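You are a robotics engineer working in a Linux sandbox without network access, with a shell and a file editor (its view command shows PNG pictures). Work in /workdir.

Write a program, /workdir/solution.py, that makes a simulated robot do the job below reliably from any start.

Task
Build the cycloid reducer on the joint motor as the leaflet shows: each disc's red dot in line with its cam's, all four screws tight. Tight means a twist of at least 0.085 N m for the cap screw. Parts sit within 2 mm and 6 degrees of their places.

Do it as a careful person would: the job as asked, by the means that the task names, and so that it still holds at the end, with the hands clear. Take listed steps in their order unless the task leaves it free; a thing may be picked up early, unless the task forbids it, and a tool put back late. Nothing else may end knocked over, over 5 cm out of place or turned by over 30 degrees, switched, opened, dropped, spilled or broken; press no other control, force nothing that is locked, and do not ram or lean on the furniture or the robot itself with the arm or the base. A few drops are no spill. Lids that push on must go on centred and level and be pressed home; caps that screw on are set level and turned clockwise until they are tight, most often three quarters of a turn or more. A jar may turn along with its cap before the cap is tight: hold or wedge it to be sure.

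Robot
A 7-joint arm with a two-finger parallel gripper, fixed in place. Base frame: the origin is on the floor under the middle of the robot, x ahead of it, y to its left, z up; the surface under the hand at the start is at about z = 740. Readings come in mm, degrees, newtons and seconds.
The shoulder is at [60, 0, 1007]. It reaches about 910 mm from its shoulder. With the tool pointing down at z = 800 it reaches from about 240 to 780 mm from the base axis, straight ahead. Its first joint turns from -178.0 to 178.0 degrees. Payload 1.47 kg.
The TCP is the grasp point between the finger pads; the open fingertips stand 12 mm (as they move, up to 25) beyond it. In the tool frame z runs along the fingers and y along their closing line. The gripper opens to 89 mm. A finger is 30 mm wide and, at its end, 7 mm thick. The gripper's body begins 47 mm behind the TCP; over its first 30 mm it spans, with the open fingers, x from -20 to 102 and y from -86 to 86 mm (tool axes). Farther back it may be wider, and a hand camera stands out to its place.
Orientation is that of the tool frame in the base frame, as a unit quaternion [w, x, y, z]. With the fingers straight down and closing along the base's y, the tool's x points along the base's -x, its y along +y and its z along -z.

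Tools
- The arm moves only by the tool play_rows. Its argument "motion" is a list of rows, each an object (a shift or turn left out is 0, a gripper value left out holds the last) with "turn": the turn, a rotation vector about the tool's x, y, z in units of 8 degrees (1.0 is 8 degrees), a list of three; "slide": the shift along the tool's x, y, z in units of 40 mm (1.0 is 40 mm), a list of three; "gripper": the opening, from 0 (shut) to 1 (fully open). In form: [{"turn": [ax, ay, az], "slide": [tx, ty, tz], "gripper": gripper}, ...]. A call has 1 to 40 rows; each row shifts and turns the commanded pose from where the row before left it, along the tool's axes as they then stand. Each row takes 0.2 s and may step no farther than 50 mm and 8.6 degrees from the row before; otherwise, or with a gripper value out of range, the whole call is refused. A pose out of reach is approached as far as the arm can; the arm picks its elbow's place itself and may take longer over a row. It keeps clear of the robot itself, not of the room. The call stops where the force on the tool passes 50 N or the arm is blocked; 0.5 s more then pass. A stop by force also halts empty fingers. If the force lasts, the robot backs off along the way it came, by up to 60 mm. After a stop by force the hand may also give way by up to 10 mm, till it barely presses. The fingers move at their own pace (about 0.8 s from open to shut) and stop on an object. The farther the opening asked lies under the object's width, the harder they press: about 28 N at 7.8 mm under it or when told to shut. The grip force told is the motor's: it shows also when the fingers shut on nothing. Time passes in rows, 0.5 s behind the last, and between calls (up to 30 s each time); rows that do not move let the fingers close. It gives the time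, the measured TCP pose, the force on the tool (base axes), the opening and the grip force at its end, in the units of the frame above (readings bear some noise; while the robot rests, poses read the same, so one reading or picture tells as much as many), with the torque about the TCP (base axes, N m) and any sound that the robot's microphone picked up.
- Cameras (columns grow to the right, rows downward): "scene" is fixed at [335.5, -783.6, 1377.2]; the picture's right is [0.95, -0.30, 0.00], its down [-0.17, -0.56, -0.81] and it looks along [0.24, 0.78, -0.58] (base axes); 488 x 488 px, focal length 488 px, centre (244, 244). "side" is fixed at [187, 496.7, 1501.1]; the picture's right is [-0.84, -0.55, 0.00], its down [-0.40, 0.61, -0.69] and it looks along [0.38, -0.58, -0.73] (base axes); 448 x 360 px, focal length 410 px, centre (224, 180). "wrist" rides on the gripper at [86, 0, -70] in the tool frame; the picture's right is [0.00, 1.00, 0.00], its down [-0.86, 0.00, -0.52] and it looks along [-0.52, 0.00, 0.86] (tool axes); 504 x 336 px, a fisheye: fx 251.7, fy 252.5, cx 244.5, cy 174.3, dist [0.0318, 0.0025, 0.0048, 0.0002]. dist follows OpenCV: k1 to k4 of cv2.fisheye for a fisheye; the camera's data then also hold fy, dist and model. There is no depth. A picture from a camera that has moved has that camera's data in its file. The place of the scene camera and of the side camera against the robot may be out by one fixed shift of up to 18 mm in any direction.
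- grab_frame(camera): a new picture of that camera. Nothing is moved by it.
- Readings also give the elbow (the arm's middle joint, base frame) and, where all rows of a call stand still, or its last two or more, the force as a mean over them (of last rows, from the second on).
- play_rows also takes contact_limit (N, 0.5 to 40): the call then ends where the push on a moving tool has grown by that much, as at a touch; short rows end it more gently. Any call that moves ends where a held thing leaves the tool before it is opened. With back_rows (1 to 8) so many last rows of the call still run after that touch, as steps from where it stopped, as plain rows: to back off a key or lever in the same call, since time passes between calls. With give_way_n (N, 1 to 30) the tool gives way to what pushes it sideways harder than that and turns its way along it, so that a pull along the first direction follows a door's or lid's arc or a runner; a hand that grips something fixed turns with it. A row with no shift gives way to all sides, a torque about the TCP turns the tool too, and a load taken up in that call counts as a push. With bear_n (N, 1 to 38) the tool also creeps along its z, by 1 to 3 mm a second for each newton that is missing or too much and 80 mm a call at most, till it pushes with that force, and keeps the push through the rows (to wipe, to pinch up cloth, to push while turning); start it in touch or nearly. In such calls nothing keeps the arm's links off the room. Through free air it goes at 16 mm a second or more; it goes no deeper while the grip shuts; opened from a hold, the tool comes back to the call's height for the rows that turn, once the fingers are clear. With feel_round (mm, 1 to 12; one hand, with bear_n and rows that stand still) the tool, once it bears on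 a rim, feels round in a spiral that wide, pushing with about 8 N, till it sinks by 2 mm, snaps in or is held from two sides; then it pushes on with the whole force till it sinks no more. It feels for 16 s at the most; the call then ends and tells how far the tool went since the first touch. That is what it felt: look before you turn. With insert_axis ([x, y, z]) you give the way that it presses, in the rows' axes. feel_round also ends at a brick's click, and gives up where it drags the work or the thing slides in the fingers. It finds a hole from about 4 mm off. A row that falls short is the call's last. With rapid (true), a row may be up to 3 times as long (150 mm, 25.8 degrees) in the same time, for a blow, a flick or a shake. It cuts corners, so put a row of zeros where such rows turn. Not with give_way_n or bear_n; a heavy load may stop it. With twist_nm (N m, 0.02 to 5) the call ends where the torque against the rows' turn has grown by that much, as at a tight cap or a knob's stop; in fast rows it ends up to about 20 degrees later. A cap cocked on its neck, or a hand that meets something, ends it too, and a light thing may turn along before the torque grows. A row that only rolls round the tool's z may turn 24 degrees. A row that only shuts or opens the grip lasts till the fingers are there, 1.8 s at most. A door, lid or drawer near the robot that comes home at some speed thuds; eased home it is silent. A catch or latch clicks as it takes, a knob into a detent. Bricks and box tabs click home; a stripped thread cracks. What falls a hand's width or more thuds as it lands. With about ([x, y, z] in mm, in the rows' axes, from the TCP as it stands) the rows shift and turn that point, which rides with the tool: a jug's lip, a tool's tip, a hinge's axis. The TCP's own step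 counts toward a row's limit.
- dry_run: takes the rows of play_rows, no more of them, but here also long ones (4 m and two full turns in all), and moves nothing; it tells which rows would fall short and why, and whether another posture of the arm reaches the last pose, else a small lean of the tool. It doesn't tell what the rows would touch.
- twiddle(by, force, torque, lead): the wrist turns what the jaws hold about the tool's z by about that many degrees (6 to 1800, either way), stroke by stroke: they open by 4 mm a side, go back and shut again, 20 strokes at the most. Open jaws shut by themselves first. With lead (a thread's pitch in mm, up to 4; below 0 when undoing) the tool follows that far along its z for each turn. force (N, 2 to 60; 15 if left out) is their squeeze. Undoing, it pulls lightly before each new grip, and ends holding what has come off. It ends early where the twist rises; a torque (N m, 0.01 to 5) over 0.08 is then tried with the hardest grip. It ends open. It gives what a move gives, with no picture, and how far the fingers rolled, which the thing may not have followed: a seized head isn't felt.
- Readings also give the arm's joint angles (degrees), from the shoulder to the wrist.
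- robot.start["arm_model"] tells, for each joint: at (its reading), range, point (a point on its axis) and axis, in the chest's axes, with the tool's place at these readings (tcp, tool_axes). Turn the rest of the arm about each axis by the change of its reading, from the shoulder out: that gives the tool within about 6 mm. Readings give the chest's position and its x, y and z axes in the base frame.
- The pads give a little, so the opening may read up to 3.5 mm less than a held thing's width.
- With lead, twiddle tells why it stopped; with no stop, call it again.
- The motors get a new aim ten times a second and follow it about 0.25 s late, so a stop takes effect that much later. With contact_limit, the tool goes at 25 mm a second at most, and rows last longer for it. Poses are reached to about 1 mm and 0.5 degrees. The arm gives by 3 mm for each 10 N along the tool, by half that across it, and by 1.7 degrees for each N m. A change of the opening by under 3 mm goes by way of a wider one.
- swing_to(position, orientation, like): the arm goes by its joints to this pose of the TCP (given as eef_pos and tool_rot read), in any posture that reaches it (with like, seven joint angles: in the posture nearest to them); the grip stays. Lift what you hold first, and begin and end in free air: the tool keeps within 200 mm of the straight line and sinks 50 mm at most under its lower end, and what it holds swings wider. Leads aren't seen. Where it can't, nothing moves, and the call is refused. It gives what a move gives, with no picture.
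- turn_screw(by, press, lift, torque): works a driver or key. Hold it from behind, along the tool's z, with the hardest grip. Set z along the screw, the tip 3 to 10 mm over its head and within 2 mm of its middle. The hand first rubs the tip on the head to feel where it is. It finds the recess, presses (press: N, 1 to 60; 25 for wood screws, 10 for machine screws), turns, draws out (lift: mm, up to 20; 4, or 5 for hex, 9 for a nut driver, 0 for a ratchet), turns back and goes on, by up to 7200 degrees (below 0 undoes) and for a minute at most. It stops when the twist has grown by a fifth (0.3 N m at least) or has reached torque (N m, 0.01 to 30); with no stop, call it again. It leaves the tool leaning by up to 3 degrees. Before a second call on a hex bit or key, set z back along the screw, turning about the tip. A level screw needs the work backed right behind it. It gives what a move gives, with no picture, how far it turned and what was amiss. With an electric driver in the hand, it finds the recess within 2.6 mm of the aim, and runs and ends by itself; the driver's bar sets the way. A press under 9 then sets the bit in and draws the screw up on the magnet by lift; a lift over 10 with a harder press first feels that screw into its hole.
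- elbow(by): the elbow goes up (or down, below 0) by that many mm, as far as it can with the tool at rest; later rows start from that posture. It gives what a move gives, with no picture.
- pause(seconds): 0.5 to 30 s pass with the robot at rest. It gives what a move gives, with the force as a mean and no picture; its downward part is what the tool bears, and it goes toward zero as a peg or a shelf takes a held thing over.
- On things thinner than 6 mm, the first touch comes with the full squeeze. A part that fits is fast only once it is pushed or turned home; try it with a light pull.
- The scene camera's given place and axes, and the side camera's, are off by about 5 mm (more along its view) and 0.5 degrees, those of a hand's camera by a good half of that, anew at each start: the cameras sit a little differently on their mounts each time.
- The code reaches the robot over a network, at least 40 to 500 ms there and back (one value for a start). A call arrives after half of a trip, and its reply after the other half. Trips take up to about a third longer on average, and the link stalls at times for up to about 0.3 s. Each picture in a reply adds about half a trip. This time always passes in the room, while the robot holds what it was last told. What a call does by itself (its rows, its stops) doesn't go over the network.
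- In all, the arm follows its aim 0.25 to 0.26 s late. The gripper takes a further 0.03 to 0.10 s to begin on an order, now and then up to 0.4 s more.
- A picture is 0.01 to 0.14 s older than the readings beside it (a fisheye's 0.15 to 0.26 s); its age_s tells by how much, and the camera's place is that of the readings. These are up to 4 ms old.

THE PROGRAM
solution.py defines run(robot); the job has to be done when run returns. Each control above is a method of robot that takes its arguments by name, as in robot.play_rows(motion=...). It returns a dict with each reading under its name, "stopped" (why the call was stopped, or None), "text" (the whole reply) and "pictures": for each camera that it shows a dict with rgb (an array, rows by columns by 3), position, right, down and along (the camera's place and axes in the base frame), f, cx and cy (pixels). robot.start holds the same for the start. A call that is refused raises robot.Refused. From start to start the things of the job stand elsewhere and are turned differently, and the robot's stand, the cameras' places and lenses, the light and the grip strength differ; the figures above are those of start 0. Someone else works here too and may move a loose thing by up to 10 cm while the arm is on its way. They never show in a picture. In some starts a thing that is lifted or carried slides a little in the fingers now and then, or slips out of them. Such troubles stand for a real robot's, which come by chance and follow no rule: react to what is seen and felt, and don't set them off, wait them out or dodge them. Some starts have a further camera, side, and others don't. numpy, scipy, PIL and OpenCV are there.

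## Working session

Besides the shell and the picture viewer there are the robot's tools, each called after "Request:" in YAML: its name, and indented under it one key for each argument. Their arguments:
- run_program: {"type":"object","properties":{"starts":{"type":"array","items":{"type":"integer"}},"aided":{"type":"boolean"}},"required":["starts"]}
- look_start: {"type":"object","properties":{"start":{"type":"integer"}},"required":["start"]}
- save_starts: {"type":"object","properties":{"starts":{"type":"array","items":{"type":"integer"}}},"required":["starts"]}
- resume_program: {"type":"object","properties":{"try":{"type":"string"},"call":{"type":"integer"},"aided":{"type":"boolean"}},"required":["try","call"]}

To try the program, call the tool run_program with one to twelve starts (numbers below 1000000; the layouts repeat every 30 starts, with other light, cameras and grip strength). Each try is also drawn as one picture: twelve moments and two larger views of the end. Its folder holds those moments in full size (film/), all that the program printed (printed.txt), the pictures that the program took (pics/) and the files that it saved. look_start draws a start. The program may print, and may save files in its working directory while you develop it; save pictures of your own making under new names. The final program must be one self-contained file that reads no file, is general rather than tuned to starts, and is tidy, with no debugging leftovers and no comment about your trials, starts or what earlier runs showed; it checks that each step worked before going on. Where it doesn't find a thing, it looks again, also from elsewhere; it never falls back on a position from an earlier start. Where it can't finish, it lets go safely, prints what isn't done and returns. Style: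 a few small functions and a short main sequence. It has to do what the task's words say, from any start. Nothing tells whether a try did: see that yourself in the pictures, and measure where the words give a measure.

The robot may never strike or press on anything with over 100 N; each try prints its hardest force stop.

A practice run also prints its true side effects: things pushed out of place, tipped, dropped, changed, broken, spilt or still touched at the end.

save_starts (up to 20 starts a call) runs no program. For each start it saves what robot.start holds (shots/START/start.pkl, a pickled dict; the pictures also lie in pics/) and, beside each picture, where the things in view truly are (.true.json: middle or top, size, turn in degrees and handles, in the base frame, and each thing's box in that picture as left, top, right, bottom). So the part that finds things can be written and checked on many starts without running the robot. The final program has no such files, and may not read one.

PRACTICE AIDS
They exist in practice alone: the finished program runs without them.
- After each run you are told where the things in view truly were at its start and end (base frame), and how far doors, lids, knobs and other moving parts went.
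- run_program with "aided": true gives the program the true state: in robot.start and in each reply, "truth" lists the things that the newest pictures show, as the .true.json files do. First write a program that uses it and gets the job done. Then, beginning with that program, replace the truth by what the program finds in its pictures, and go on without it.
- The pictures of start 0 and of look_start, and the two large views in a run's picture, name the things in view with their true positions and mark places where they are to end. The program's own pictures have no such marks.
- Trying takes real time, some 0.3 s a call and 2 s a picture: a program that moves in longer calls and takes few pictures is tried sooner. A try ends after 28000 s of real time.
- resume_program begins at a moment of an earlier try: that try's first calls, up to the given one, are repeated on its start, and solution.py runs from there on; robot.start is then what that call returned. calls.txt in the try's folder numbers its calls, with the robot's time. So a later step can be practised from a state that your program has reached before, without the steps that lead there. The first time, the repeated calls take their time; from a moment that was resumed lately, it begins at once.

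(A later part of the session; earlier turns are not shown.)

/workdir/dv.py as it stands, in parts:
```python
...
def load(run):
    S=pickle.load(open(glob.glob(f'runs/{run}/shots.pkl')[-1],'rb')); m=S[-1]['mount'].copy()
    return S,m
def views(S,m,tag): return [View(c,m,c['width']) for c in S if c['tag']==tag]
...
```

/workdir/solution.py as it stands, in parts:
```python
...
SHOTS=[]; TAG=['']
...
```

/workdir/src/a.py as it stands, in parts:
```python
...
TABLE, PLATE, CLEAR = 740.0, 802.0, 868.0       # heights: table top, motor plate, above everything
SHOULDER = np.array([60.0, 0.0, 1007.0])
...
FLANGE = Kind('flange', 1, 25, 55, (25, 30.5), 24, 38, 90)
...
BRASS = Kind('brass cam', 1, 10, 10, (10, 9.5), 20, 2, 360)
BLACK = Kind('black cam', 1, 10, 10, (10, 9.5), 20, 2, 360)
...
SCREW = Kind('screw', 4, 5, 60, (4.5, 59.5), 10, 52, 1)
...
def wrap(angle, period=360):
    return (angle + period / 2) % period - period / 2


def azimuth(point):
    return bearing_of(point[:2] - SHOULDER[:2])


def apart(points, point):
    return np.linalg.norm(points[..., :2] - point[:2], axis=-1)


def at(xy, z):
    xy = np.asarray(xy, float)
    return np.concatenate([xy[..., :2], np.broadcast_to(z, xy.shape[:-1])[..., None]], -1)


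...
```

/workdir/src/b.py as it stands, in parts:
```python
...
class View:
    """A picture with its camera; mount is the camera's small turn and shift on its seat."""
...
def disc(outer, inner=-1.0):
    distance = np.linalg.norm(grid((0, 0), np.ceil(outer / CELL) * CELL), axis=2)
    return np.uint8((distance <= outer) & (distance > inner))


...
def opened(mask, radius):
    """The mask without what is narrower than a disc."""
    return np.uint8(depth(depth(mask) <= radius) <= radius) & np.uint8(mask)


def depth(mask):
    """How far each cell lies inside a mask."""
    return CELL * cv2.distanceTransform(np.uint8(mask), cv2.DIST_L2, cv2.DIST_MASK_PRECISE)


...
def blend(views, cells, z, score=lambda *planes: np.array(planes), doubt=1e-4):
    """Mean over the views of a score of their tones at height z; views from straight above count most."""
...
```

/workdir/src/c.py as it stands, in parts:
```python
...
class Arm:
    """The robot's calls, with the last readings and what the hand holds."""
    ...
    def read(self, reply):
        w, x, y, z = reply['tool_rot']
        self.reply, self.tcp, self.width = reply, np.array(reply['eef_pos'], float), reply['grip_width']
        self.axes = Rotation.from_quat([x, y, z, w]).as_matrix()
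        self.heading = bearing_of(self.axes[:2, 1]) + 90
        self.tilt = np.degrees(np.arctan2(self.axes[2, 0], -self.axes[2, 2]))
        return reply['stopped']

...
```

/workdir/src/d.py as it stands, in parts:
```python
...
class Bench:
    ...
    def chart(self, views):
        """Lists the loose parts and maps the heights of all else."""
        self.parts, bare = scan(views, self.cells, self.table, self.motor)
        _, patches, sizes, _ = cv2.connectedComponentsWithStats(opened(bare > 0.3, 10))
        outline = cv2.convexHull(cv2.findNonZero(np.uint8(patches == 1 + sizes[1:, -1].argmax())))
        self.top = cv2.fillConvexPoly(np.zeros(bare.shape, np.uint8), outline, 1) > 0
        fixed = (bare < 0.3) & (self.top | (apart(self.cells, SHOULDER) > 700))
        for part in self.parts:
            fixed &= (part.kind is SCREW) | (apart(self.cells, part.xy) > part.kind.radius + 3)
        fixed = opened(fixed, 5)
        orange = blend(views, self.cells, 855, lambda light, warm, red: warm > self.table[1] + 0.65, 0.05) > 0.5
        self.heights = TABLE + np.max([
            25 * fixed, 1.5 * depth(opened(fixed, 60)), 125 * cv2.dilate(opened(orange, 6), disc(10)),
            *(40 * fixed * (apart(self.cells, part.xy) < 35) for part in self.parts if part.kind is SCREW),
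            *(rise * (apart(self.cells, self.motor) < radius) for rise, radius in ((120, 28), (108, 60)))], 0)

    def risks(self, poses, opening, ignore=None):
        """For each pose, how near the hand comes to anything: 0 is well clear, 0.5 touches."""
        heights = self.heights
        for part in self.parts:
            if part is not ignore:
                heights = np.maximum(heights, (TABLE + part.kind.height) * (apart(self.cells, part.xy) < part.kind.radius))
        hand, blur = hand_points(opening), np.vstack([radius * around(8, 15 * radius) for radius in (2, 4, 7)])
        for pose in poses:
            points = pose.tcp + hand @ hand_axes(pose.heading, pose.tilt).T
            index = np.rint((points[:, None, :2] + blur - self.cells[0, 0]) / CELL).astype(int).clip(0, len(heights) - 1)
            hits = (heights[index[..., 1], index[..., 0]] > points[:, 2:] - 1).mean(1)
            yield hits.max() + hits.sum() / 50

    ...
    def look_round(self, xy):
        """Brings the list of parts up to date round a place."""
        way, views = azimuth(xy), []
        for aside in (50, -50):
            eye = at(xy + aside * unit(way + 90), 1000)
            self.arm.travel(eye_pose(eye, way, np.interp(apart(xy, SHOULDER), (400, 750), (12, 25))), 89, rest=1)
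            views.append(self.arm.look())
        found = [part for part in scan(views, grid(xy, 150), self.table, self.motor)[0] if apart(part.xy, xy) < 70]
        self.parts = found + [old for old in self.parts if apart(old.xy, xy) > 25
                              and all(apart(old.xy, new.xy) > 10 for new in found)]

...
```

View /workdir/v/a.png

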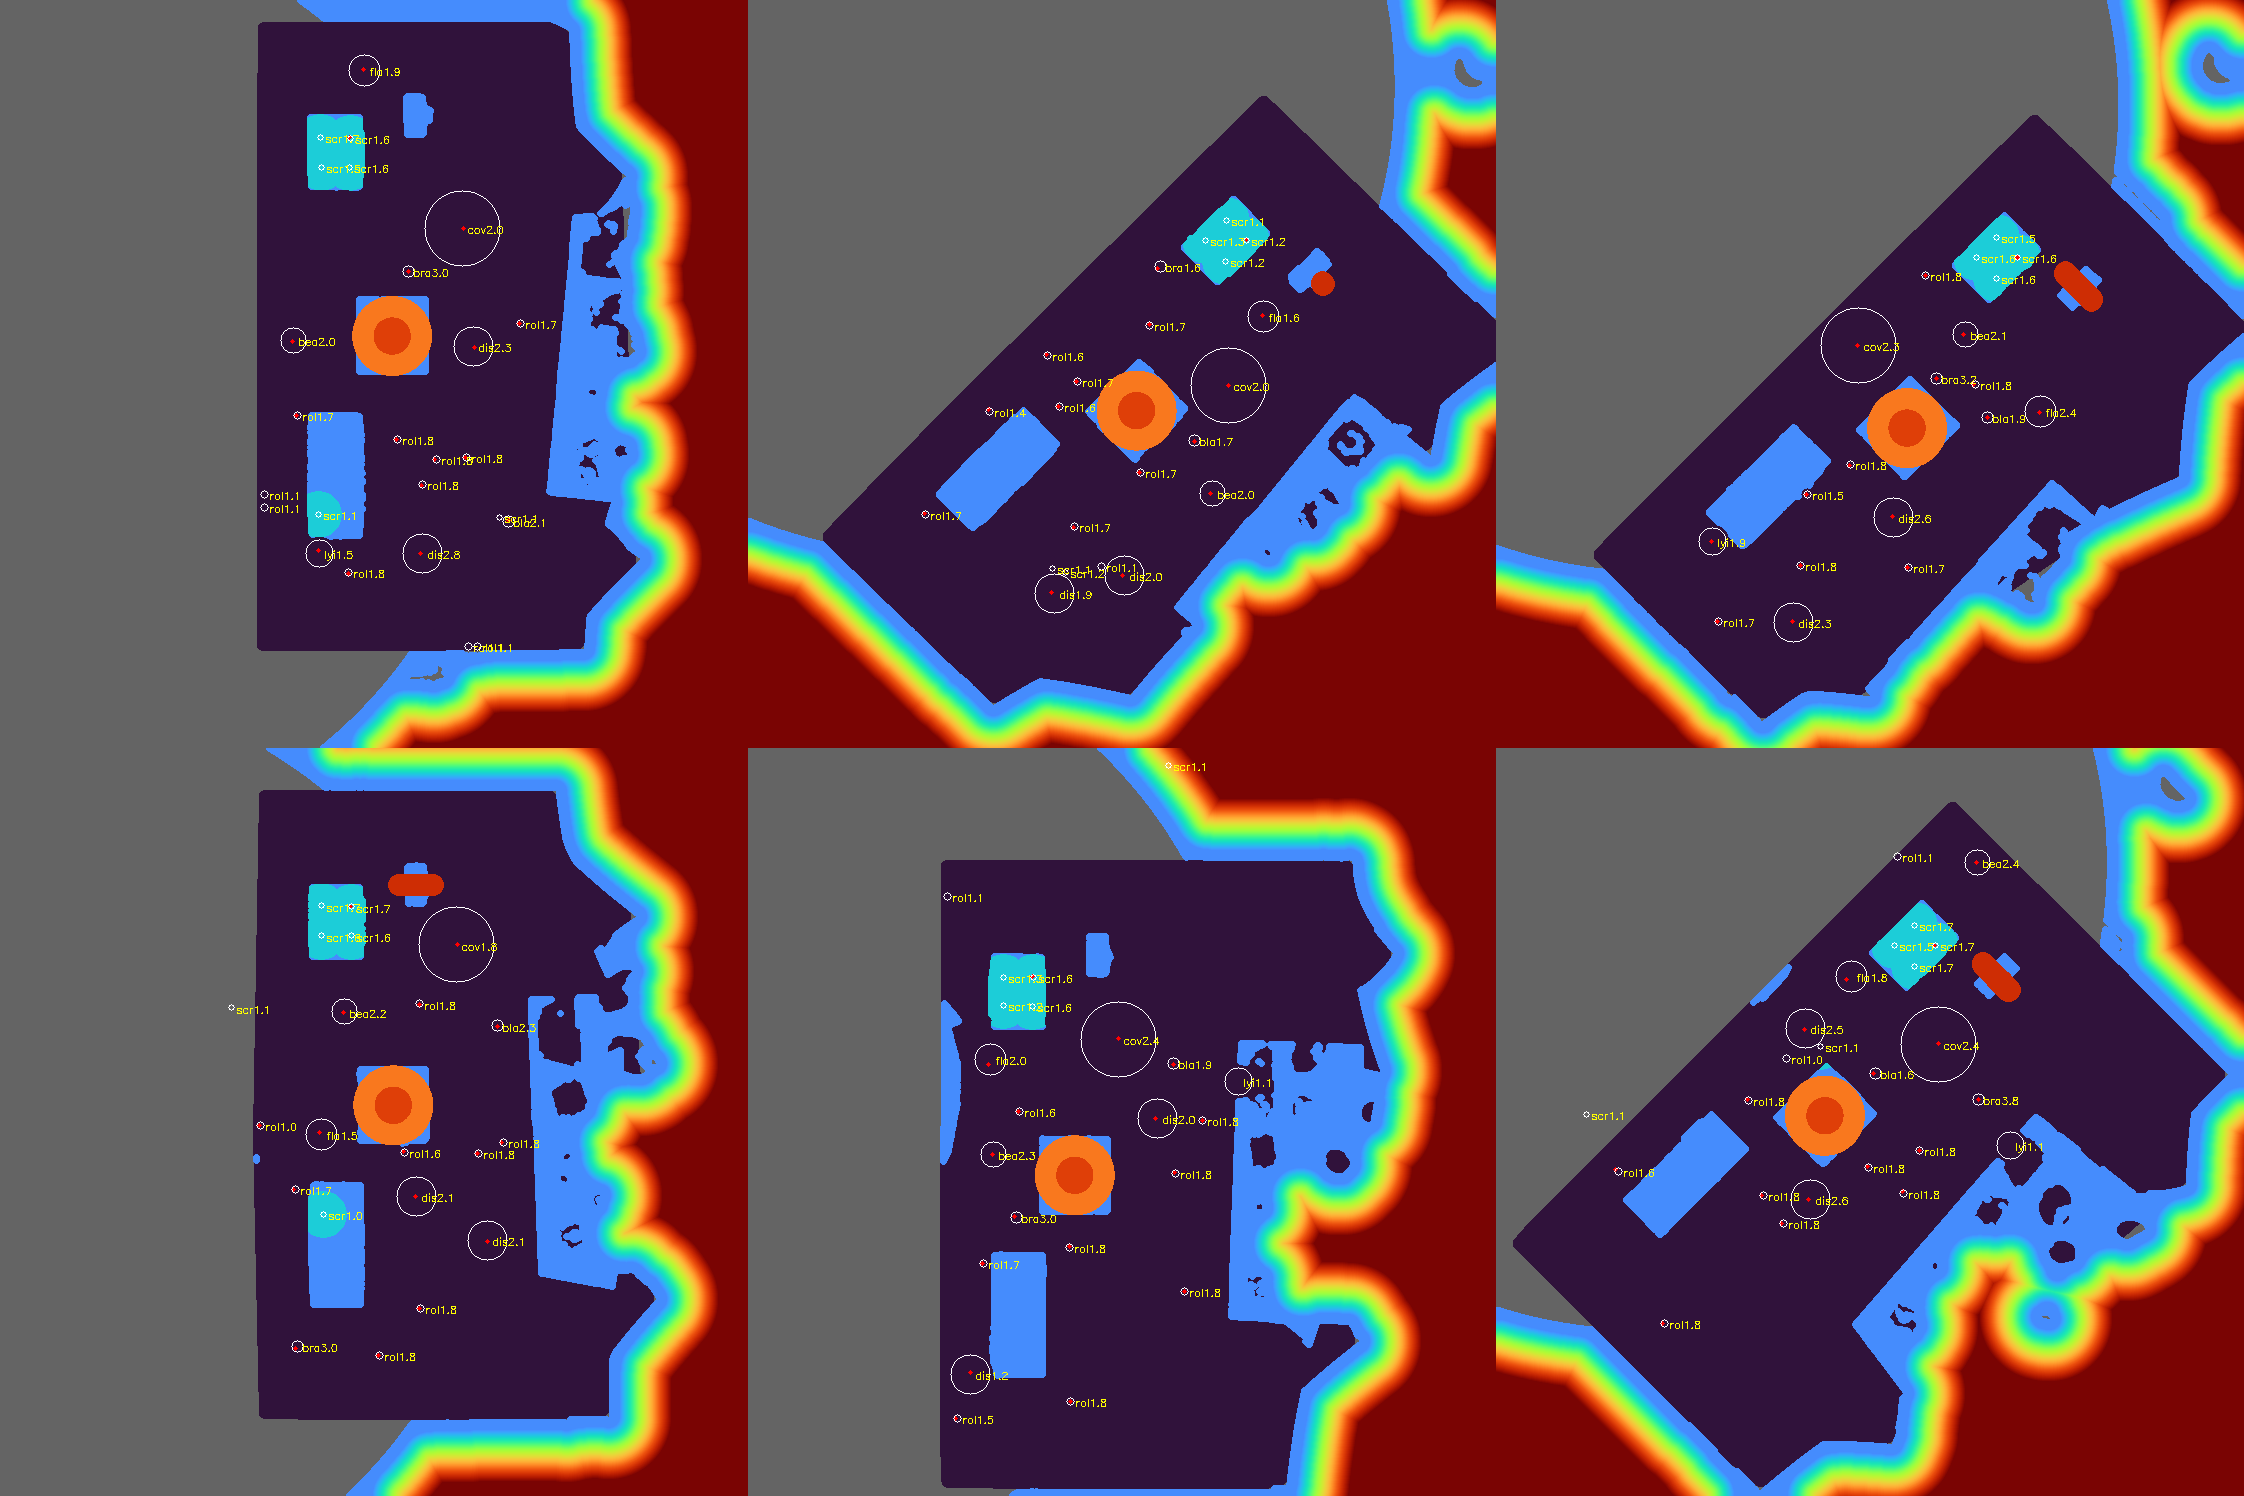

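```bash
cd /workdir && python3 - <<'EOF'
s=open('src/d.py').read()
i=s.index("        _, patches, sizes, _ ="); j=s.index("    def risks(")
s=s[:i]+"""        _, patches, sizes, _ = cv2.connectedComponentsWithStats(opened(bare > 0.3, 8))
        open_table = np.uint8(patches == 1 + sizes[1:, -1].argmax())
        self.top = cv2.fillConvexPoly(0 * open_table, cv2.convexHull(cv2.findNonZero(open_table)), 1) > 0
        leaflet = opened((open_table == 0) & (apart(self.cells, SHOULDER) > 690), 60)
        orange = blend(views, self.cells, 855, lambda light, warm, red: warm > self.table[1] + 0.5, 0.02) > 0.6
        fixed = (bare < 0.3) & self.top
        for part in self.parts:
            fixed &= (part.kind is SCREW) | (apart(self.cells, part.xy) > part.kind.radius + 3)
        fixed = opened(fixed, 5)
        self.heights = TABLE + np.max([
            25 * fixed, 1.5 * depth(leaflet), 125 * cv2.dilate(opened(orange & (depth(self.top) > 60), 7), disc(8)),
            *(40 * fixed * (apart(self.cells, part.xy) < 35) for part in self.parts if part.kind is SCREW),
            *(rise * (apart(self.cells, self.motor) < radius) for rise, radius in ((120, 28), (108, 60)))], 0)

"""+s[j:]
s=s.replace("if apart(old.xy, xy) > 25\n","if apart(old.xy, xy) > 60\n")
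open('src/d.py','w').write(s)
EOF
cat > src/dev.py <<'EOF'


import pickle, time, traceback
LOG=open('log.txt','w'); SHOTS=[]; TAG=['']; ARM=[None]; TRUTH=[None]
def fmt(x):
    if isinstance(x,Kind): return x.name.replace(' ','_')
    if isinstance(x,(Arm,Bench,View)): return ''
    if isinstance(x,np.ndarray): return '['+' '.join('%.1f'%v for v in x.ravel()[:8])+']'
    if isinstance(x,(float,np.floating)): return '%.1f'%x
    if isinstance(x,(tuple,list)): return '('+' '.join(fmt(v) for v in x[:20])+')'
    return str(x)
def log(*a): print('%6.1f #%d'%(ARM[0].reply['t'] if ARM[0] else 0,CALLS[0]),*[fmt(x) for x in a],file=LOG,flush=True)
CALLS=[0]
class Counted:
    def __init__(s,r): s.r=r; s.start=r.start; s.Refused=r.Refused
    def __getattr__(s,n):
        def f(**k):
            r=getattr(s.r,n)(**k); CALLS[0]+=1
            U=r.get('truth') if isinstance(r,dict) else None
            if U: TRUTH[0]=U['things'] if isinstance(U,dict) else U
            if n in('twiddle',) or 'bear_n' in k or (r.get('stopped') and 'changed by as much' not in r['stopped']):
                log('   ',n,{a:b for a,b in k.items() if a!='motion'},np.array(r['eef_pos']),'F',np.array(r['force']),'w',r['grip_width'],r.get('fingers rolled',''),(r['stopped'] or '')[:90])
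            elif 'contact_limit' in k: log('    touch' if r['stopped'] else '    free',np.array(r['eef_pos']),'F',np.array(r['force']))
            return r
        return f
def near(xy,kind=None):
    T=[t for t in TRUTH[0] or [] if kind is None or kind.name.split()[-1] in t['name'] and (kind not in (BRASS,BLACK) or kind.name in t['name'])]
    if not T: return ''
    t=min(T,key=lambda t:apart(np.array(t['centre']),xy)); return 'true',np.array(t['centre'])-at(xy,0),t['yaw'],t['tilt'],t.get('foot_top_z')
def _look(self):
    c=self.robot.grab_frame(camera='wrist')['pictures']['wrist']
    SHOTS.append(dict(c,rgb=c['rgb'].copy(),tcp=self.tcp,R=self.axes,tag=TAG[0],truth=TRUTH[0],width=self.width,mount=self.mount.copy(),t=self.reply['t']))
    return View(c,self.mount,self.width)
Arm.look=_look
def trace(owner,name,after):
    f=getattr(owner,name) if owner else globals()[name]
    def g(*a,**k):
        old=TAG[0]; TAG[0]=name
        try: r=f(*a,**k)
        except Exception as e: log('!',name,repr(e)); raise
        finally: TAG[0]=old
        x=after(r,*a)
        if x: log(*x)
        return r
    setattr(owner,name,g) if owner else globals().__setitem__(name,g)
_init=Arm.__init__
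def init(self,robot): _init(self,robot); ARM[0]=self
Arm.__init__=init
trace(Bench,'sweep',lambda r,b:('sweep',b.way))
trace(None,'calibrate',lambda r,*a:('calib %.2f %.2f %.2f %.3f'%(*r[0],r[1],r[2]),a[0][0].mount.round(2).tolist()))
trace(Bench,'find_motor',lambda r,b:None)
trace(Bench,'chart',lambda r,b,v:('chart',' '.join('%s%s%.1f'%(p.kind.name[:3],fmt(p.xy.round()).replace('.0',''),p.score) for p in b.parts)))
trace(Bench,'look_round',lambda r,b,xy:('  round',xy,'shot',len(SHOTS)-2,' '.join('%s%s%.1f'%(p.kind.name[:3],fmt(p.xy-xy),p.score) for p in b.parts if apart(p.xy,xy)<70)))
trace(Bench,'look_down',lambda r,b,xy,top:None)
trace(Bench,'find',lambda r,b,k:('  find',r.kind,r.xy,r.turn,'shot',len(SHOTS)-1,*near(r.xy,r.kind)))
trace(Bench,'safest',lambda r,b,c,o,*i:o!=89 and ('  pose',r.tcp,'rel %.0f'%wrap(r.heading-azimuth(r.tcp)),'t',r.tilt,'risk %.2f'%next(b.risks([r],o,*i))))
trace(None,'pick',lambda r,a,*_:('  held',a.hold,'w',a.width,np.array(a.reply['joint angles']).round()))
trace(None,'set_down',lambda r,a,b:('  set down',b.parts[-1].xy))
trace(None,'pin_turn',lambda r,v,foot,h:('  pins',r,'shot',len(SHOTS)-1,*near(foot,FLANGE)))
trace(None,'sink',lambda r,a,home:('  sink',bool(r),a.tcp-home.tcp,'rel %.0f'%wrap(a.heading-azimuth(a.tcp))))
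trace(None,'measure',lambda r,v,k,xy,*f:f and ('  seated',r[0]-xy,r[1],'shot',len(SHOTS)-1,*near(xy,k)))
trace(None,'fit',lambda r,a,b,s:('FIT',s.kind))
_run=run
def run(robot):
    try: _run(Counted(robot))
    except Exception: log(traceback.format_exc()); raise
    finally:
        log('END')
        for c in SHOTS: c['rgb']=cv2.imencode('.png',c['rgb'])[1]
        pickle.dump(SHOTS,open('shots.pkl','wb'))
EOF
cat > mk.sh <<'EOF'
cd /workdir; cat src/a.py src/b.py src/c.py src/d.py src/e.py > clean.py
if [ "$1" = clean ]; then cp clean.py solution.py; else cat clean.py src/dev.py > solution.py; fi
python3 -m py_compile solution.py && wc -l clean.py
EOF
sed -i "s/    return S,m$/    for c in S:\n        if c['rgb'].ndim<3: c['rgb']=cv2.imdecode(c['rgb'],1)\n    return S,m/" dv.py
sed -i "s/^idx=/for c in S:\n    if c['rgb'].ndim<3: c['rgb']=cv2.imdecode(c['rgb'],1)\nidx=/" sh.py
sh mk.sh; (OMP_NUM_THREADS=1 python3 t9.py "(42,43,46,47)" a >o1.txt 2>&1 & OMP_NUM_THREADS=1 python3 t9.py "(48,49,52,53)" b > o2.txt 2>&1; wait); python3 -c "
import cv2,numpy as np
a,b=cv2.imread('v/a.png'),cv2.imread('v/b.png'); h=a.shape[0]//2
cv2.imwrite('v/a.png',cv2.resize(np.vstack([np.hstack([x[:h],x[h:,:h]]) for x in (a,b)]),None,fx=.5,fy=.5,interpolation=cv2.INTER_AREA))"
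```

```text
789 clean.py
```

View /workdir/v/a.png

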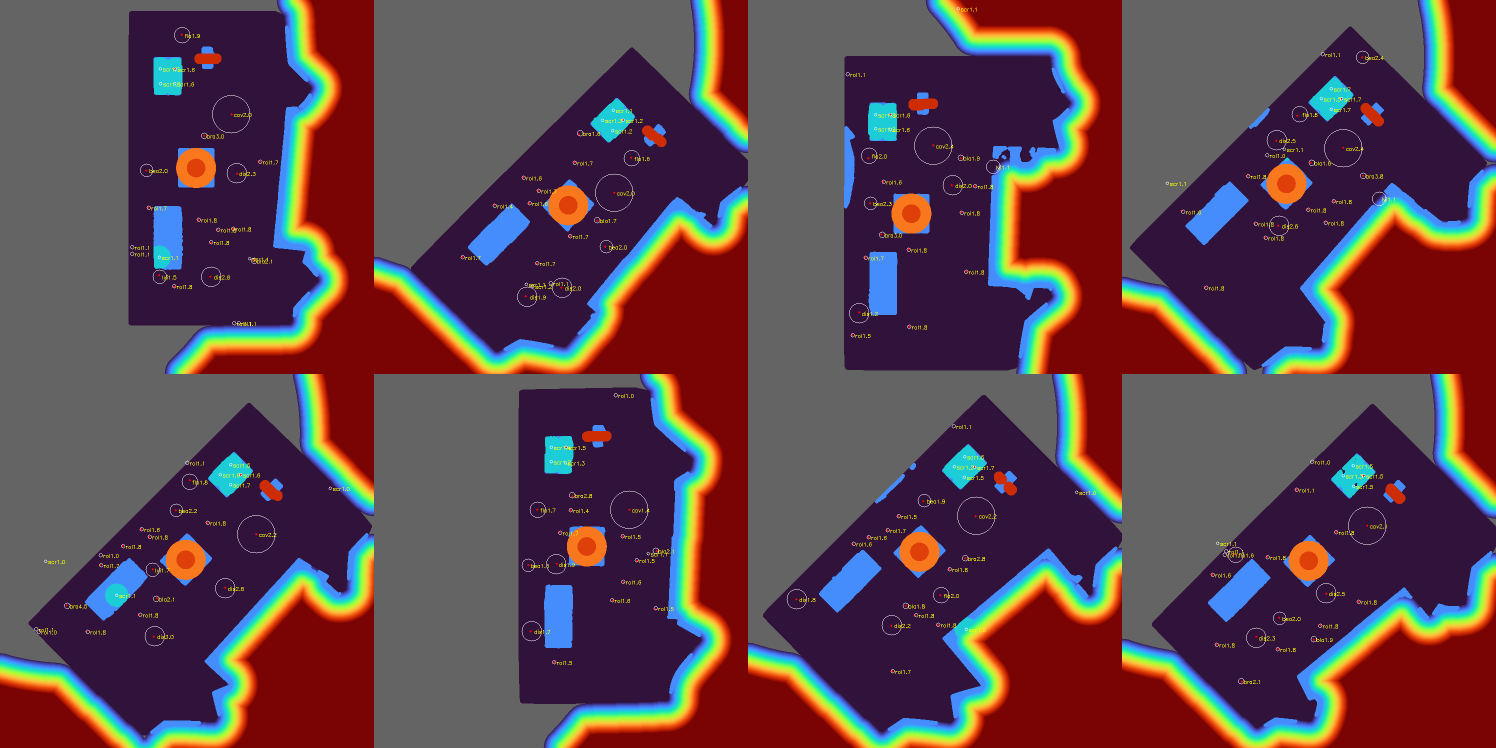

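```bash
cd /workdir && sed -i 's/> 60), 7), disc(8))/> 60), 6), disc(12))/' src/d.py && sh mk.sh
```

```text
789 clean.py
```

Request:
run_program:
  starts: [60,76,72]
  aided: true

```text
start 60: the program ran to its end; ended at 1588 s after 683 calls; force stops 0; side effects: none; picture: runs/013_start60/film.png
truly, at the start (base frame, mm): brass cam middle [739.0, -217.0, 745.0], turned 78.0 degrees; cycloid disc middle [438.0, 200.0, 745.0], turned 35.0 degrees; black cam middle [743.0, -131.0, 745.0], turned 166.0 degrees; cycloid disc middle [681.0, 86.0, 745.0], turned 107.0 degrees; steel roller middle [795.0, 105.0, 762.0], turned 17.0 degrees; steel roller middle [724.0, -2.0, 762.0], turned 153.0 degrees; steel roller middle [425.0, -71.0, 762.0], turned -124.0 degrees; steel roller middle [487.0, -92.0, 762.0], turned 12.0 degrees; steel roller middle [484.0, -15.0, 762.0], turned 51.0 degrees; steel roller middle [454.0, -20.0, 762.0], turned 82.0 degrees; steel roller middle [737.0, -82.0, 762.0], turned -130.0 degrees; steel roller middle [766.0, 80.0, 762.0], turned -178.0 degrees; output flange middle [524.0, -180.0, 767.0], turned -176.0 degrees; ball bearing middle [673.0, -148.0, 745.0], turned -3.0 degrees; reducer cover middle [729.0, -311.0, 767.0], turned -161.0 degrees; cap screw middle [544.0, -367.0, 772.0], turned -90.0 degrees
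truly, at the end (base frame, mm): brass cam middle [607.0, -72.0, 807.0], turned -89.0 degrees; cycloid disc middle [607.0, -70.0, 818.0], turned 91.0 degrees; black cam middle [607.0, -68.0, 818.0], turned -84.0 degrees; cycloid disc middle [607.0, -71.0, 807.0], turned -89.0 degrees; steel roller middle [582.0, -46.0, 814.0], turned 33.0 degrees; steel roller middle [607.0, -35.0, 814.0], turned 152.0 degrees; steel roller middle [582.0, -95.0, 814.0], turned -160.0 degrees; steel roller middle [607.0, -105.0, 814.0], turned 32.0 degrees; steel roller middle [642.0, -70.0, 814.0], turned -37.0 degrees; steel roller middle [632.0, -95.0, 814.0], turned 127.0 degrees; steel roller middle [632.0, -45.0, 814.0], turned -165.0 degrees; steel roller middle [572.0, -70.0, 814.0], turned 102.0 degrees; output flange middle [607.0, -70.0, 831.0], turned -176.0 degrees; ball bearing middle [607.0, -70.0, 840.0], turned -120.0 degrees; reducer cover middle [607.0, -69.0, 829.0], turned 180.0 degrees; cap screw middle [644.0, -33.0, 823.0], turned 6.0 degrees
The reducer is built.

start 76: the program ran to its end; ended at 1734 s after 628 calls; force stops 0; side effects: none; picture: runs/013_start76/film.png
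truly, at the start (base frame, mm): brass cam middle [418.0, 193.0, 745.0], turned 116.0 degrees; cycloid disc middle [629.0, 45.0, 745.0], turned 20.0 degrees; black cam middle [656.0, -36.0, 745.0], turned -134.0 degrees; cycloid disc middle [351.0, 427.0, 745.0], turned 100.0 degrees; steel roller middle [672.0, 305.0, 762.0], turned 125.0 degrees; steel roller middle [501.0, 470.0, 762.0], turned 9.0 degrees; steel roller middle [329.0, 495.0, 762.0], turned 10.0 degrees; steel roller middle [369.0, 263.0, 762.0], turned -108.0 degrees; steel roller middle [500.0, 238.0, 762.0], turned 103.0 degrees; steel roller middle [699.0, 48.0, 762.0], turned 41.0 degrees; steel roller middle [657.0, 127.0, 762.0], turned -147.0 degrees; steel roller middle [423.0, 35.0, 762.0], turned -122.0 degrees; output flange middle [379.0, -35.0, 767.0], turned -73.0 degrees; ball bearing middle [384.0, 99.0, 745.0], turned 106.0 degrees; reducer cover middle [573.0, -74.0, 767.0], turned -9.0 degrees; cap screw middle [444.0, -167.0, 772.0], turned -90.0 degrees
truly, at the end (base frame, mm): cycloid disc middle [507.0, 129.0, 807.0], turned -91.0 degrees; cycloid disc middle [508.0, 131.0, 818.0], turned 92.0 degrees; output flange middle [507.0, 130.0, 831.0], turned -88.0 degrees; ball bearing middle [508.0, 130.0, 840.0], turned 152.0 degrees; reducer cover middle [508.0, 130.0, 829.0], turned 0.0 degrees; cap screw middle [544.0, 92.0, 823.0], turned 1.0 degrees; cap screw middle [470.0, 167.0, 823.0], turned 9.0 degrees; cap screw middle [470.0, 92.0, 823.0], turned 0.0 degrees; cap screw middle [545.0, 167.0, 823.0], turned 18.0 degrees; hex key middle [542.0, -200.0, 798.0], turned 0.0 degrees; leaflet middle [839.0, 141.0, 873.0], turned -88.0 degrees
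The reducer is built.

start 72: the program ran to its end; ended at 1550 s after 680 calls; force stops 0; side effects: none; picture: runs/013_start72/film.png
truly, at the start (base frame, mm): brass cam middle [632.0, -167.0, 745.0], turned -76.0 degrees; cycloid disc middle [731.0, -52.0, 745.0], turned -129.0 degrees; black cam middle [783.0, 207.0, 745.0], turned 94.0 degrees; cycloid disc middle [651.0, 257.0, 745.0], turned -83.0 degrees; steel roller middle [615.0, 86.0, 762.0], turned -2.0 degrees; steel roller middle [652.0, 155.0, 762.0], turned -65.0 degrees; steel roller middle [498.0, 252.0, 748.0], turned -167.0 degrees; steel roller middle [672.0, 116.0, 762.0], turned -49.0 degrees; steel roller middle [799.0, -88.0, 762.0], turned 170.0 degrees; steel roller middle [718.0, 112.0, 762.0], turned 62.0 degrees; steel roller middle [465.0, 49.0, 762.0], turned 21.0 degrees; steel roller middle [542.0, 286.0, 762.0], turned 93.0 degrees; output flange middle [565.0, -470.0, 767.0], turned -126.0 degrees; ball bearing middle [459.0, -62.0, 745.0], turned -150.0 degrees; reducer cover middle [715.0, -231.0, 767.0], turned -103.0 degrees; cap screw middle [544.0, -367.0, 772.0], turned -90.0 degrees
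truly, at the end (base frame, mm): brass cam middle [607.0, -72.0, 807.0], turned -95.0 degrees; cycloid disc middle [607.0, -70.0, 818.0], turned 91.0 degrees; black cam middle [607.0, -68.0, 818.0], turned -87.0 degrees; cycloid disc middle [607.0, -71.0, 807.0], turned -89.0 degrees; steel roller middle [607.0, -35.0, 814.0], turned -12.0 degrees; steel roller middle [607.0, -105.0, 814.0], turned -76.0 degrees; steel roller middle [582.0, -95.0, 814.0], turned -104.0 degrees; steel roller middle [582.0, -46.0, 814.0], turned -14.0 degrees; steel roller middle [632.0, -45.0, 814.0], turned 124.0 degrees; steel roller middle [642.0, -70.0, 814.0], turned -38.0 degrees; steel roller middle [572.0, -70.0, 814.0], turned -28.0 degrees; output flange middle [607.0, -70.0, 831.0], turned -89.0 degrees; ball bearing middle [608.0, -70.0, 840.0], turned -118.0 degrees; reducer cover middle [608.0, -70.0, 829.0], turned -90.0 degrees; cap screw middle [570.0, -33.0, 823.0], turned 6.0 degrees; cap screw middle [644.0, -33.0, 823.0], turned -8.0 degrees
The reducer is built.
```

```bash
cd /workdir && grep -v "free\|touch\|round\|pose" runs/013_start60/log.txt | cut -c1-175 | head -150
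```

```text
  40.7 #38 sweep -4.5
  70.2 #54 calib 607.05 -69.98 269.93 0.124 (-0.2 0.2 -0.1 4.1 2.1 -3.1)
  70.2 #54 chart cov[728 -311]1.3 fla[524 -181]1.6 bea[674 -148]2.0 bra[737 -218]2.5 bla[741 -130]1.9 dis[681 86]2.2 dis[441 200]2.0 rol[486 -92]1.8 rol[723 -1]1.8 rol[483 -16
 110.7 #62   find brass_cam [738.8 -217.2] 78.0 shot 28 true [0.2 0.2 745.0] 78.0 0 (740.0 750.0)
 125.3 #72   held (brass_cam [-12.7 0.0 27.1] 160.1 15) w 19.8 [4.0 64.0 -33.0 61.0 18.0 55.0 62.0]
 136.6 #78   set down [615.4 -231.8]
 144.8 #86   find brass_cam [615.9 -231.9] 140.2 shot 31 true [0.1 -0.1 745.0] 141.0 0 (740.0 750.0)
 158.1 #96   held (brass_cam [0.1 0.0 27.4] 160.0 0) w 19.9 [-5.0 42.0 -21.0 94.0 20.0 48.0 -15.0]
 174.3 #104   sink True [0.0 -0.1 0.0] rel 117
 174.3 #105     play_rows {'bear_n': 12} [607.4 -72.3 829.4] F [-6.0 0.5 12.8] w 19.9  
 184.0 #110   seated [-0.1 0.1] -89.7 shot 32 true [-0.1 -0.0 807.0] -90.0 0 (802.0 812.0)
 185.6 #111 FIT brass_cam
 194.2 #119   find disc [680.7 86.7] 107.3 shot 35 true [0.3 -0.7 745.0] 107.0 0 (740.0 750.0)
 209.4 #130   held (disc [-0.5 -1.1 23.4] 38.8 0) w 59.5 [4.0 45.0 5.0 86.0 -5.0 49.0 -58.0]
 224.0 #135   sink True [0.5 -0.3 0.1] rel -121
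 224.0 #136     play_rows {'bear_n': 12} [606.8 -71.8 825.2] F [-4.6 1.6 11.8] w 59.5  
 234.0 #141   seated [-0.0 -0.7] -90.1 shot 37 true [-0.1 1.0 807.0] -90.0 0 (802.0 812.0)
 235.7 #142 FIT disc
 244.8 #150   find black_cam [743.0 -131.4] -15.6 shot 40 true [0.0 0.4 745.0] 166.0 0 (740.0 750.0)
 259.4 #160   held (black_cam [-0.4 0.0 27.8] -0.0 0) w 20.0 [-4.0 60.0 -12.0 58.0 12.0 62.0 -0.0]
 272.5 #165   sink True [0.0 0.1 0.1] rel 97
 272.5 #166     play_rows {'bear_n': 12} [607.4 -67.5 840.2] F [-6.4 0.1 12.8] w 20.0  
 281.8 #171   seated [-0.1 -0.2] 90.6 shot 41 true [-0.1 -0.0 818.0] -89.0 0 (812.0 823.0)
 283.3 #172 FIT black_cam
 292.5 #180   find disc [439.2 200.1] 34.8 shot 44 true [-1.2 -0.1 745.0] 35.0 0 (740.0 750.0)
 305.9 #191   held (disc [-1.0 0.8 23.4] 12.4 0) w 59.1 [16.0 15.0 12.0 137.0 -6.0 28.0 10.0]
 319.4 #197   sink True [-0.6 -1.1 -0.2] rel 84
 319.4 #198     play_rows {'bear_n': 12} [606.3 -68.2 835.5] F [-6.6 0.0 10.3] w 59.1  
 328.2 #203   seated [0.0 0.4] 90.1 shot 46 true [-0.1 -1.0 818.0] 90.0 0 (812.0 823.0)
 329.9 #204 FIT disc
 337.9 #212   find roller [486.9 -92.1] 0.0 shot 49 true [0.1 0.1 762.0] 12.0 0 (740.0 784.0)
 349.1 #219   held (roller [-0.2 -0.0 57.2] 19.8 0) w 12.0 [-4.0 10.0 -8.0 136.0 2.0 33.0 6.0]
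 364.1 #227   sink True [-0.1 -0.2 0.0] rel 11
 364.1 #228     play_rows {'bear_n': 12} [608.6 -105.5 849.1] F [-2.9 0.5 11.7] w 12.0  
 368.6 #230 FIT roller
 379.2 #238   find roller [723.9 -1.4] 0.0 shot 52 true [0.1 -0.6 762.0] 153.0 0 (740.0 784.0)
 391.3 #246   held (roller [-0.1 -0.0 58.5] 0.1 0) w 12.4 [1.0 49.0 -1.0 72.0 1.0 59.0 -1.0]
 403.7 #251   sink True [0.7 0.3 0.1] rel 4
 403.7 #252     play_rows {'bear_n': 12} [609.2 -34.7 850.6] F [-2.1 -0.2 11.3] w 12.4  
 407.9 #254 FIT roller
 416.2 #262   find roller [484.5 -15.7] 0.0 shot 55 true [-0.5 0.7 762.0] 51.0 0 (740.0 784.0)
 429.5 #272   held (roller [0.2 0.0 58.0] 0.1 0) w 12.2 [1.0 9.0 -3.0 138.0 1.0 33.0 -3.0]
 443.1 #277   sink True [0.3 0.3 0.2] rel -83
 443.1 #278     play_rows {'bear_n': 12} [643.2 -69.9 849.8] F [-4.1 0.4 11.9] w 12.2  
 447.8 #280 FIT roller
 458.0 #288   find roller [766.2 79.7] 0.0 shot 58 true [-0.2 0.3 762.0] -178.0 0 (740.0 784.0)
 472.6 #298   held (roller [-21.4 -0.0 57.7] 19.8 15) w 12.0 [8.0 51.0 -0.0 74.0 -10.0 43.0 34.0]
 484.8 #304   set down [664.9 77.2]
 492.7 #312   find roller [663.9 78.8] 0.0 shot 61 true [-0.9 0.2 762.0] -158.0 0 (740.0 784.0)
 505.2 #321   held (roller [0.7 -0.0 58.3] -9.6 0) w 11.7 [1.0 38.0 8.0 92.0 -6.0 51.0 2.0]
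 527.0 #327   sink True [-3.8 -0.9 -1.3] rel -83
 527.0 #328     play_rows {'bear_n': 12} [570.4 -71.2 848.0] F [-1.6 1.3 13.2] w 12.0  
 531.7 #330 FIT roller
 541.4 #338   find roller [454.4 -20.2] 0.0 shot 64 true [-0.4 0.2 762.0] 82.0 0 (740.0 784.0)
 554.7 #348   held (roller [0.4 -0.0 57.8] -0.3 0) w 12.3 [14.0 4.0 -16.0 145.0 2.0 31.0 -5.0]
 566.3 #353   sink True [0.4 -0.1 -0.2] rel 54
 566.3 #354     play_rows {'bear_n': 12} [632.4 -95.4 849.4] F [-3.8 1.0 11.5] w 12.3  
 570.9 #356 FIT roller
 579.9 #364   find roller [794.9 104.4] 0.0 shot 67 true [0.1 0.6 762.0] 17.0 0 (740.0 784.0)
 590.0 #371   held (roller [-20.5 0.0 58.3] -9.8 15) w 12.1 [18.0 58.0 -16.0 63.0 18.0 46.0 -10.0]
 601.9 #377   set down [663.4 89.2]
 610.0 #385   find roller [662.6 88.6] 0.0 shot 70 true [-0.6 0.4 762.0] 6.0 0 (740.0 784.0)
 623.4 #395   held (roller [-0.6 0.0 57.6] -9.6 0) w 11.8 [24.0 40.0 -19.0 92.0 16.0 51.0 -11.0]
 650.1 #401   sink True [-0.4 3.0 -1.7] rel 47
 650.1 #402     play_rows {'bear_n': 12} [583.1 -42.0 847.7] F [-4.6 -1.2 12.0] w 11.8  
 654.8 #404 FIT roller
 665.8 #412   find roller [737.2 -82.3] 0.0 shot 73 true [-0.2 0.3 762.0] -130.0 0 (740.0 784.0)
 679.4 #421   held (roller [0.1 0.0 57.2] 10.3 0) w 11.8 [6.0 56.0 -22.0 64.0 20.0 64.0 -6.0]
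 692.5 #428   sink True [-0.4 -0.3 -0.2] rel -40
 692.5 #429     play_rows {'bear_n': 12} [633.1 -45.5 848.8] F [-2.8 -0.3 11.7] w 11.8  
 696.8 #431 FIT roller
 705.1 #439   find roller [425.2 -71.6] 0.0 shot 76 true [-0.2 0.6 762.0] -124.0 0 (740.0 784.0)
 715.0 #446   held (roller [0.4 -0.0 58.5] 10.1 0) w 12.2 [41.0 0.0 -52.0 149.0 1.0 31.0 -2.0]
 728.0 #453   sink True [0.1 -0.2 -0.2] rel -35
 728.0 #454     play_rows {'bear_n': 12} [582.9 -94.9 850.4] F [-2.7 -0.2 11.8] w 12.2  
 732.3 #456 FIT roller
 740.4 #464   find flange [524.5 -179.5] 0.0 shot 79 true [-0.5 -0.5 767.0] -176.0 0 (740.0 795.0)
 754.4 #474   held (flange [0.1 0.0 62.5] 19.8 0) w 24.0 [28.0 30.0 -51.0 120.0 34.0 45.0 -25.0]
 757.5 #477   pins 86.0 shot 80 true [-0.1 0.1 896.0] -180.0 1 (868.0 923.0)
 770.8 #484   sink True [0.2 0.2 0.4] rel -13
 770.8 #485     play_rows {'bear_n': 12} [607.6 -70.1 866.3] F [-4.9 0.0 13.2] w 24.0  
 775.5 #487 FIT flange
 785.8 #495   find bearing [673.3 -148.5] 0.0 shot 83 true [-0.3 0.5 745.0] -3.0 0 (740.0 750.0)
 796.1 #502   held (bearing [-14.2 0.0 29.6] -109.6 25) w 39.5 [-12.0 61.0 -17.0 56.0 33.0 83.0 -142.0]
 808.9 #508   set down [613.9 -218.3]
 816.8 #516   find bearing [615.0 -217.9] 0.0 shot 86 true [0.0 -0.1 745.0] -133.0 0 (740.0 750.0)
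 828.2 #524   held (bearing [-0.4 -0.0 27.7] 20.1 0) w 39.7 [12.0 48.0 -41.0 95.0 39.0 52.0 -25.0]
 840.0 #532   sink True [0.4 -0.4 0.2] rel 0
 840.0 #533     play_rows {'bear_n': 12} [608.0 -70.6 862.2] F [-5.9 2.3 12.4] w 39.7  
 844.7 #535 FIT bearing
 853.1 #543   find cover [729.3 -311.4] 19.2 shot 89 true [-0.3 0.4 767.0] -161.0 0 (740.0 794.0)
 864.5 #551   held (cover [-24.1 0.0 66.9] 40.1 15) w 52.0 [-5.0 62.0 -36.0 62.0 40.0 52.0 -22.0]
 874.9 #557   set down [625.9 -227.3]
 882.4 #565   find cover [627.5 -226.0] 20.4 shot 92 true [0.5 0.0 767.0] -160.0 0 (740.0 794.0)
 893.0 #572   held (cover [0.8 0.0 68.3] 40.0 0) w 52.1 [10.0 46.0 -42.0 89.0 35.0 58.0 -22.0]
 906.8 #580   sink True [-0.1 0.5 -0.1] rel -33
 906.8 #581     play_rows {'bear_n': 12} [607.4 -69.3 869.9] F [-2.3 1.8 6.7] w 52.1  
 912.2 #583 FIT cover
 920.3 #591   find screw [500.2 -367.2] 0.0 shot 95 true [43.8 0.2 772.0] -90.0 0 (744.0 800.0)
 930.5 #598   held (screw [0.7 -0.0 76.8] 39.6 0) w 9.8 [-0.0 41.0 -48.0 100.0 36.0 56.0 -22.0]
 946.6 #606   sink True [-0.1 0.3 -0.8] rel 75
 946.6 #607     twiddle {'by': 1800, 'force': 20, 'torque': 0.12, 'lead': 0.3} [644.7 -107.8 871.4] F [0.0 0.1 -0.1] w 16.2 1160.0 
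1007.0 #608     twiddle {'by': 1800, 'force': 20, 'torque': 0.12, 'lead': 0.3} [644.6 -107.9 871.8] F [-0.6 0.2 -0.3] w 16.2 1031.0 the twist at the wrist rose to the torque a
1082.0 #609 FIT screw
1089.8 #616   find screw [543.9 -323.0] 0.0 shot 98 true [0.1 -44.0 772.0] -90.0 0 (744.0 800.0)
1099.5 #623   held (screw [0.1 0.0 76.6] 30.0 0) w 9.7 [-17.0 33.0 -19.0 99.0 14.0 50.0 -12.0]
1116.3 #630   sink True [-0.3 -0.1 -1.4] rel 75
1116.3 #631     twiddle {'by': 1800, 'force': 20, 'torque': 0.12, 'lead': 0.3} [569.6 -32.3 870.4] F [1.0 -0.5 -0.4] w 15.8 1140.0 
1175.8 #632     twiddle {'by': 1800, 'force': 20, 'torque': 0.12, 'lead': 0.3} [569.7 -33.1 871.8] F [0.0 1.3 0.3] w 15.8 1062.0 the twist at the wrist rose to the torque aske
1251.1 #633 FIT screw
1259.3 #640   find screw [543.8 -366.9] 0.0 shot 101 true [0.2 -0.1 772.0] -90.0 0 (744.0 800.0)
1269.9 #648   held (screw [0.2 0.0 77.0] 40.4 0) w 9.7 [-12.0 40.0 -32.0 92.0 24.0 55.0 -11.0]
1283.7 #653   sink True [-0.3 -0.3 -0.8] rel 74
1283.7 #654     twiddle {'by': 1800, 'force': 20, 'torque': 0.12, 'lead': 0.3} [643.6 -32.9 870.6] F [-0.3 0.9 1.1] w 16.9 1160.0 
1344.4 #655     twiddle {'by': 1800, 'force': 20, 'torque': 0.12, 'lead': 0.3} [644.0 -32.9 870.3] F [-0.2 -0.1 -0.2] w 16.4 900.0 
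1404.0 #656     twiddle {'by': 1800, 'force': 20, 'torque': 0.12, 'lead': 0.3} [644.4 -33.1 871.8] F [0.6 0.3 0.0] w 14.8 135.0 the twist at the wrist rose to the torque asked
1427.3 #657 FIT screw
1435.0 #664   find screw [499.8 -322.9] 0.0 shot 104 true [144.2 289.9 823.0] 5.0 0 (795.0 851.0)
1446.0 #673   held (screw [0.5 -0.0 76.8] 40.2 0) w 9.6 [-13.0 28.0 -26.0 109.0 16.0 46.0 -7.0]
1460.6 #679   sink True [-0.1 -0.2 -0.8] rel 75
1460.6 #680     twiddle {'by': 1800, 'force': 20, 'torque': 0.12, 'lead': 0.3} [569.8 -107.9 871.3] F [-1.0 0.2 0.2] w 16.2 1170.0 
1521.1 #681     twiddle {'by': 1800, 'force': 20, 'torque': 0.12, 'lead': 0.3} [569.7 -107.6 870.4] F [0.9 0.7 1.0] w 15.4 790.0 the twist at the wrist rose to the torque aske
1586.8 #682 FIT screw
1588.1 #683 END
```

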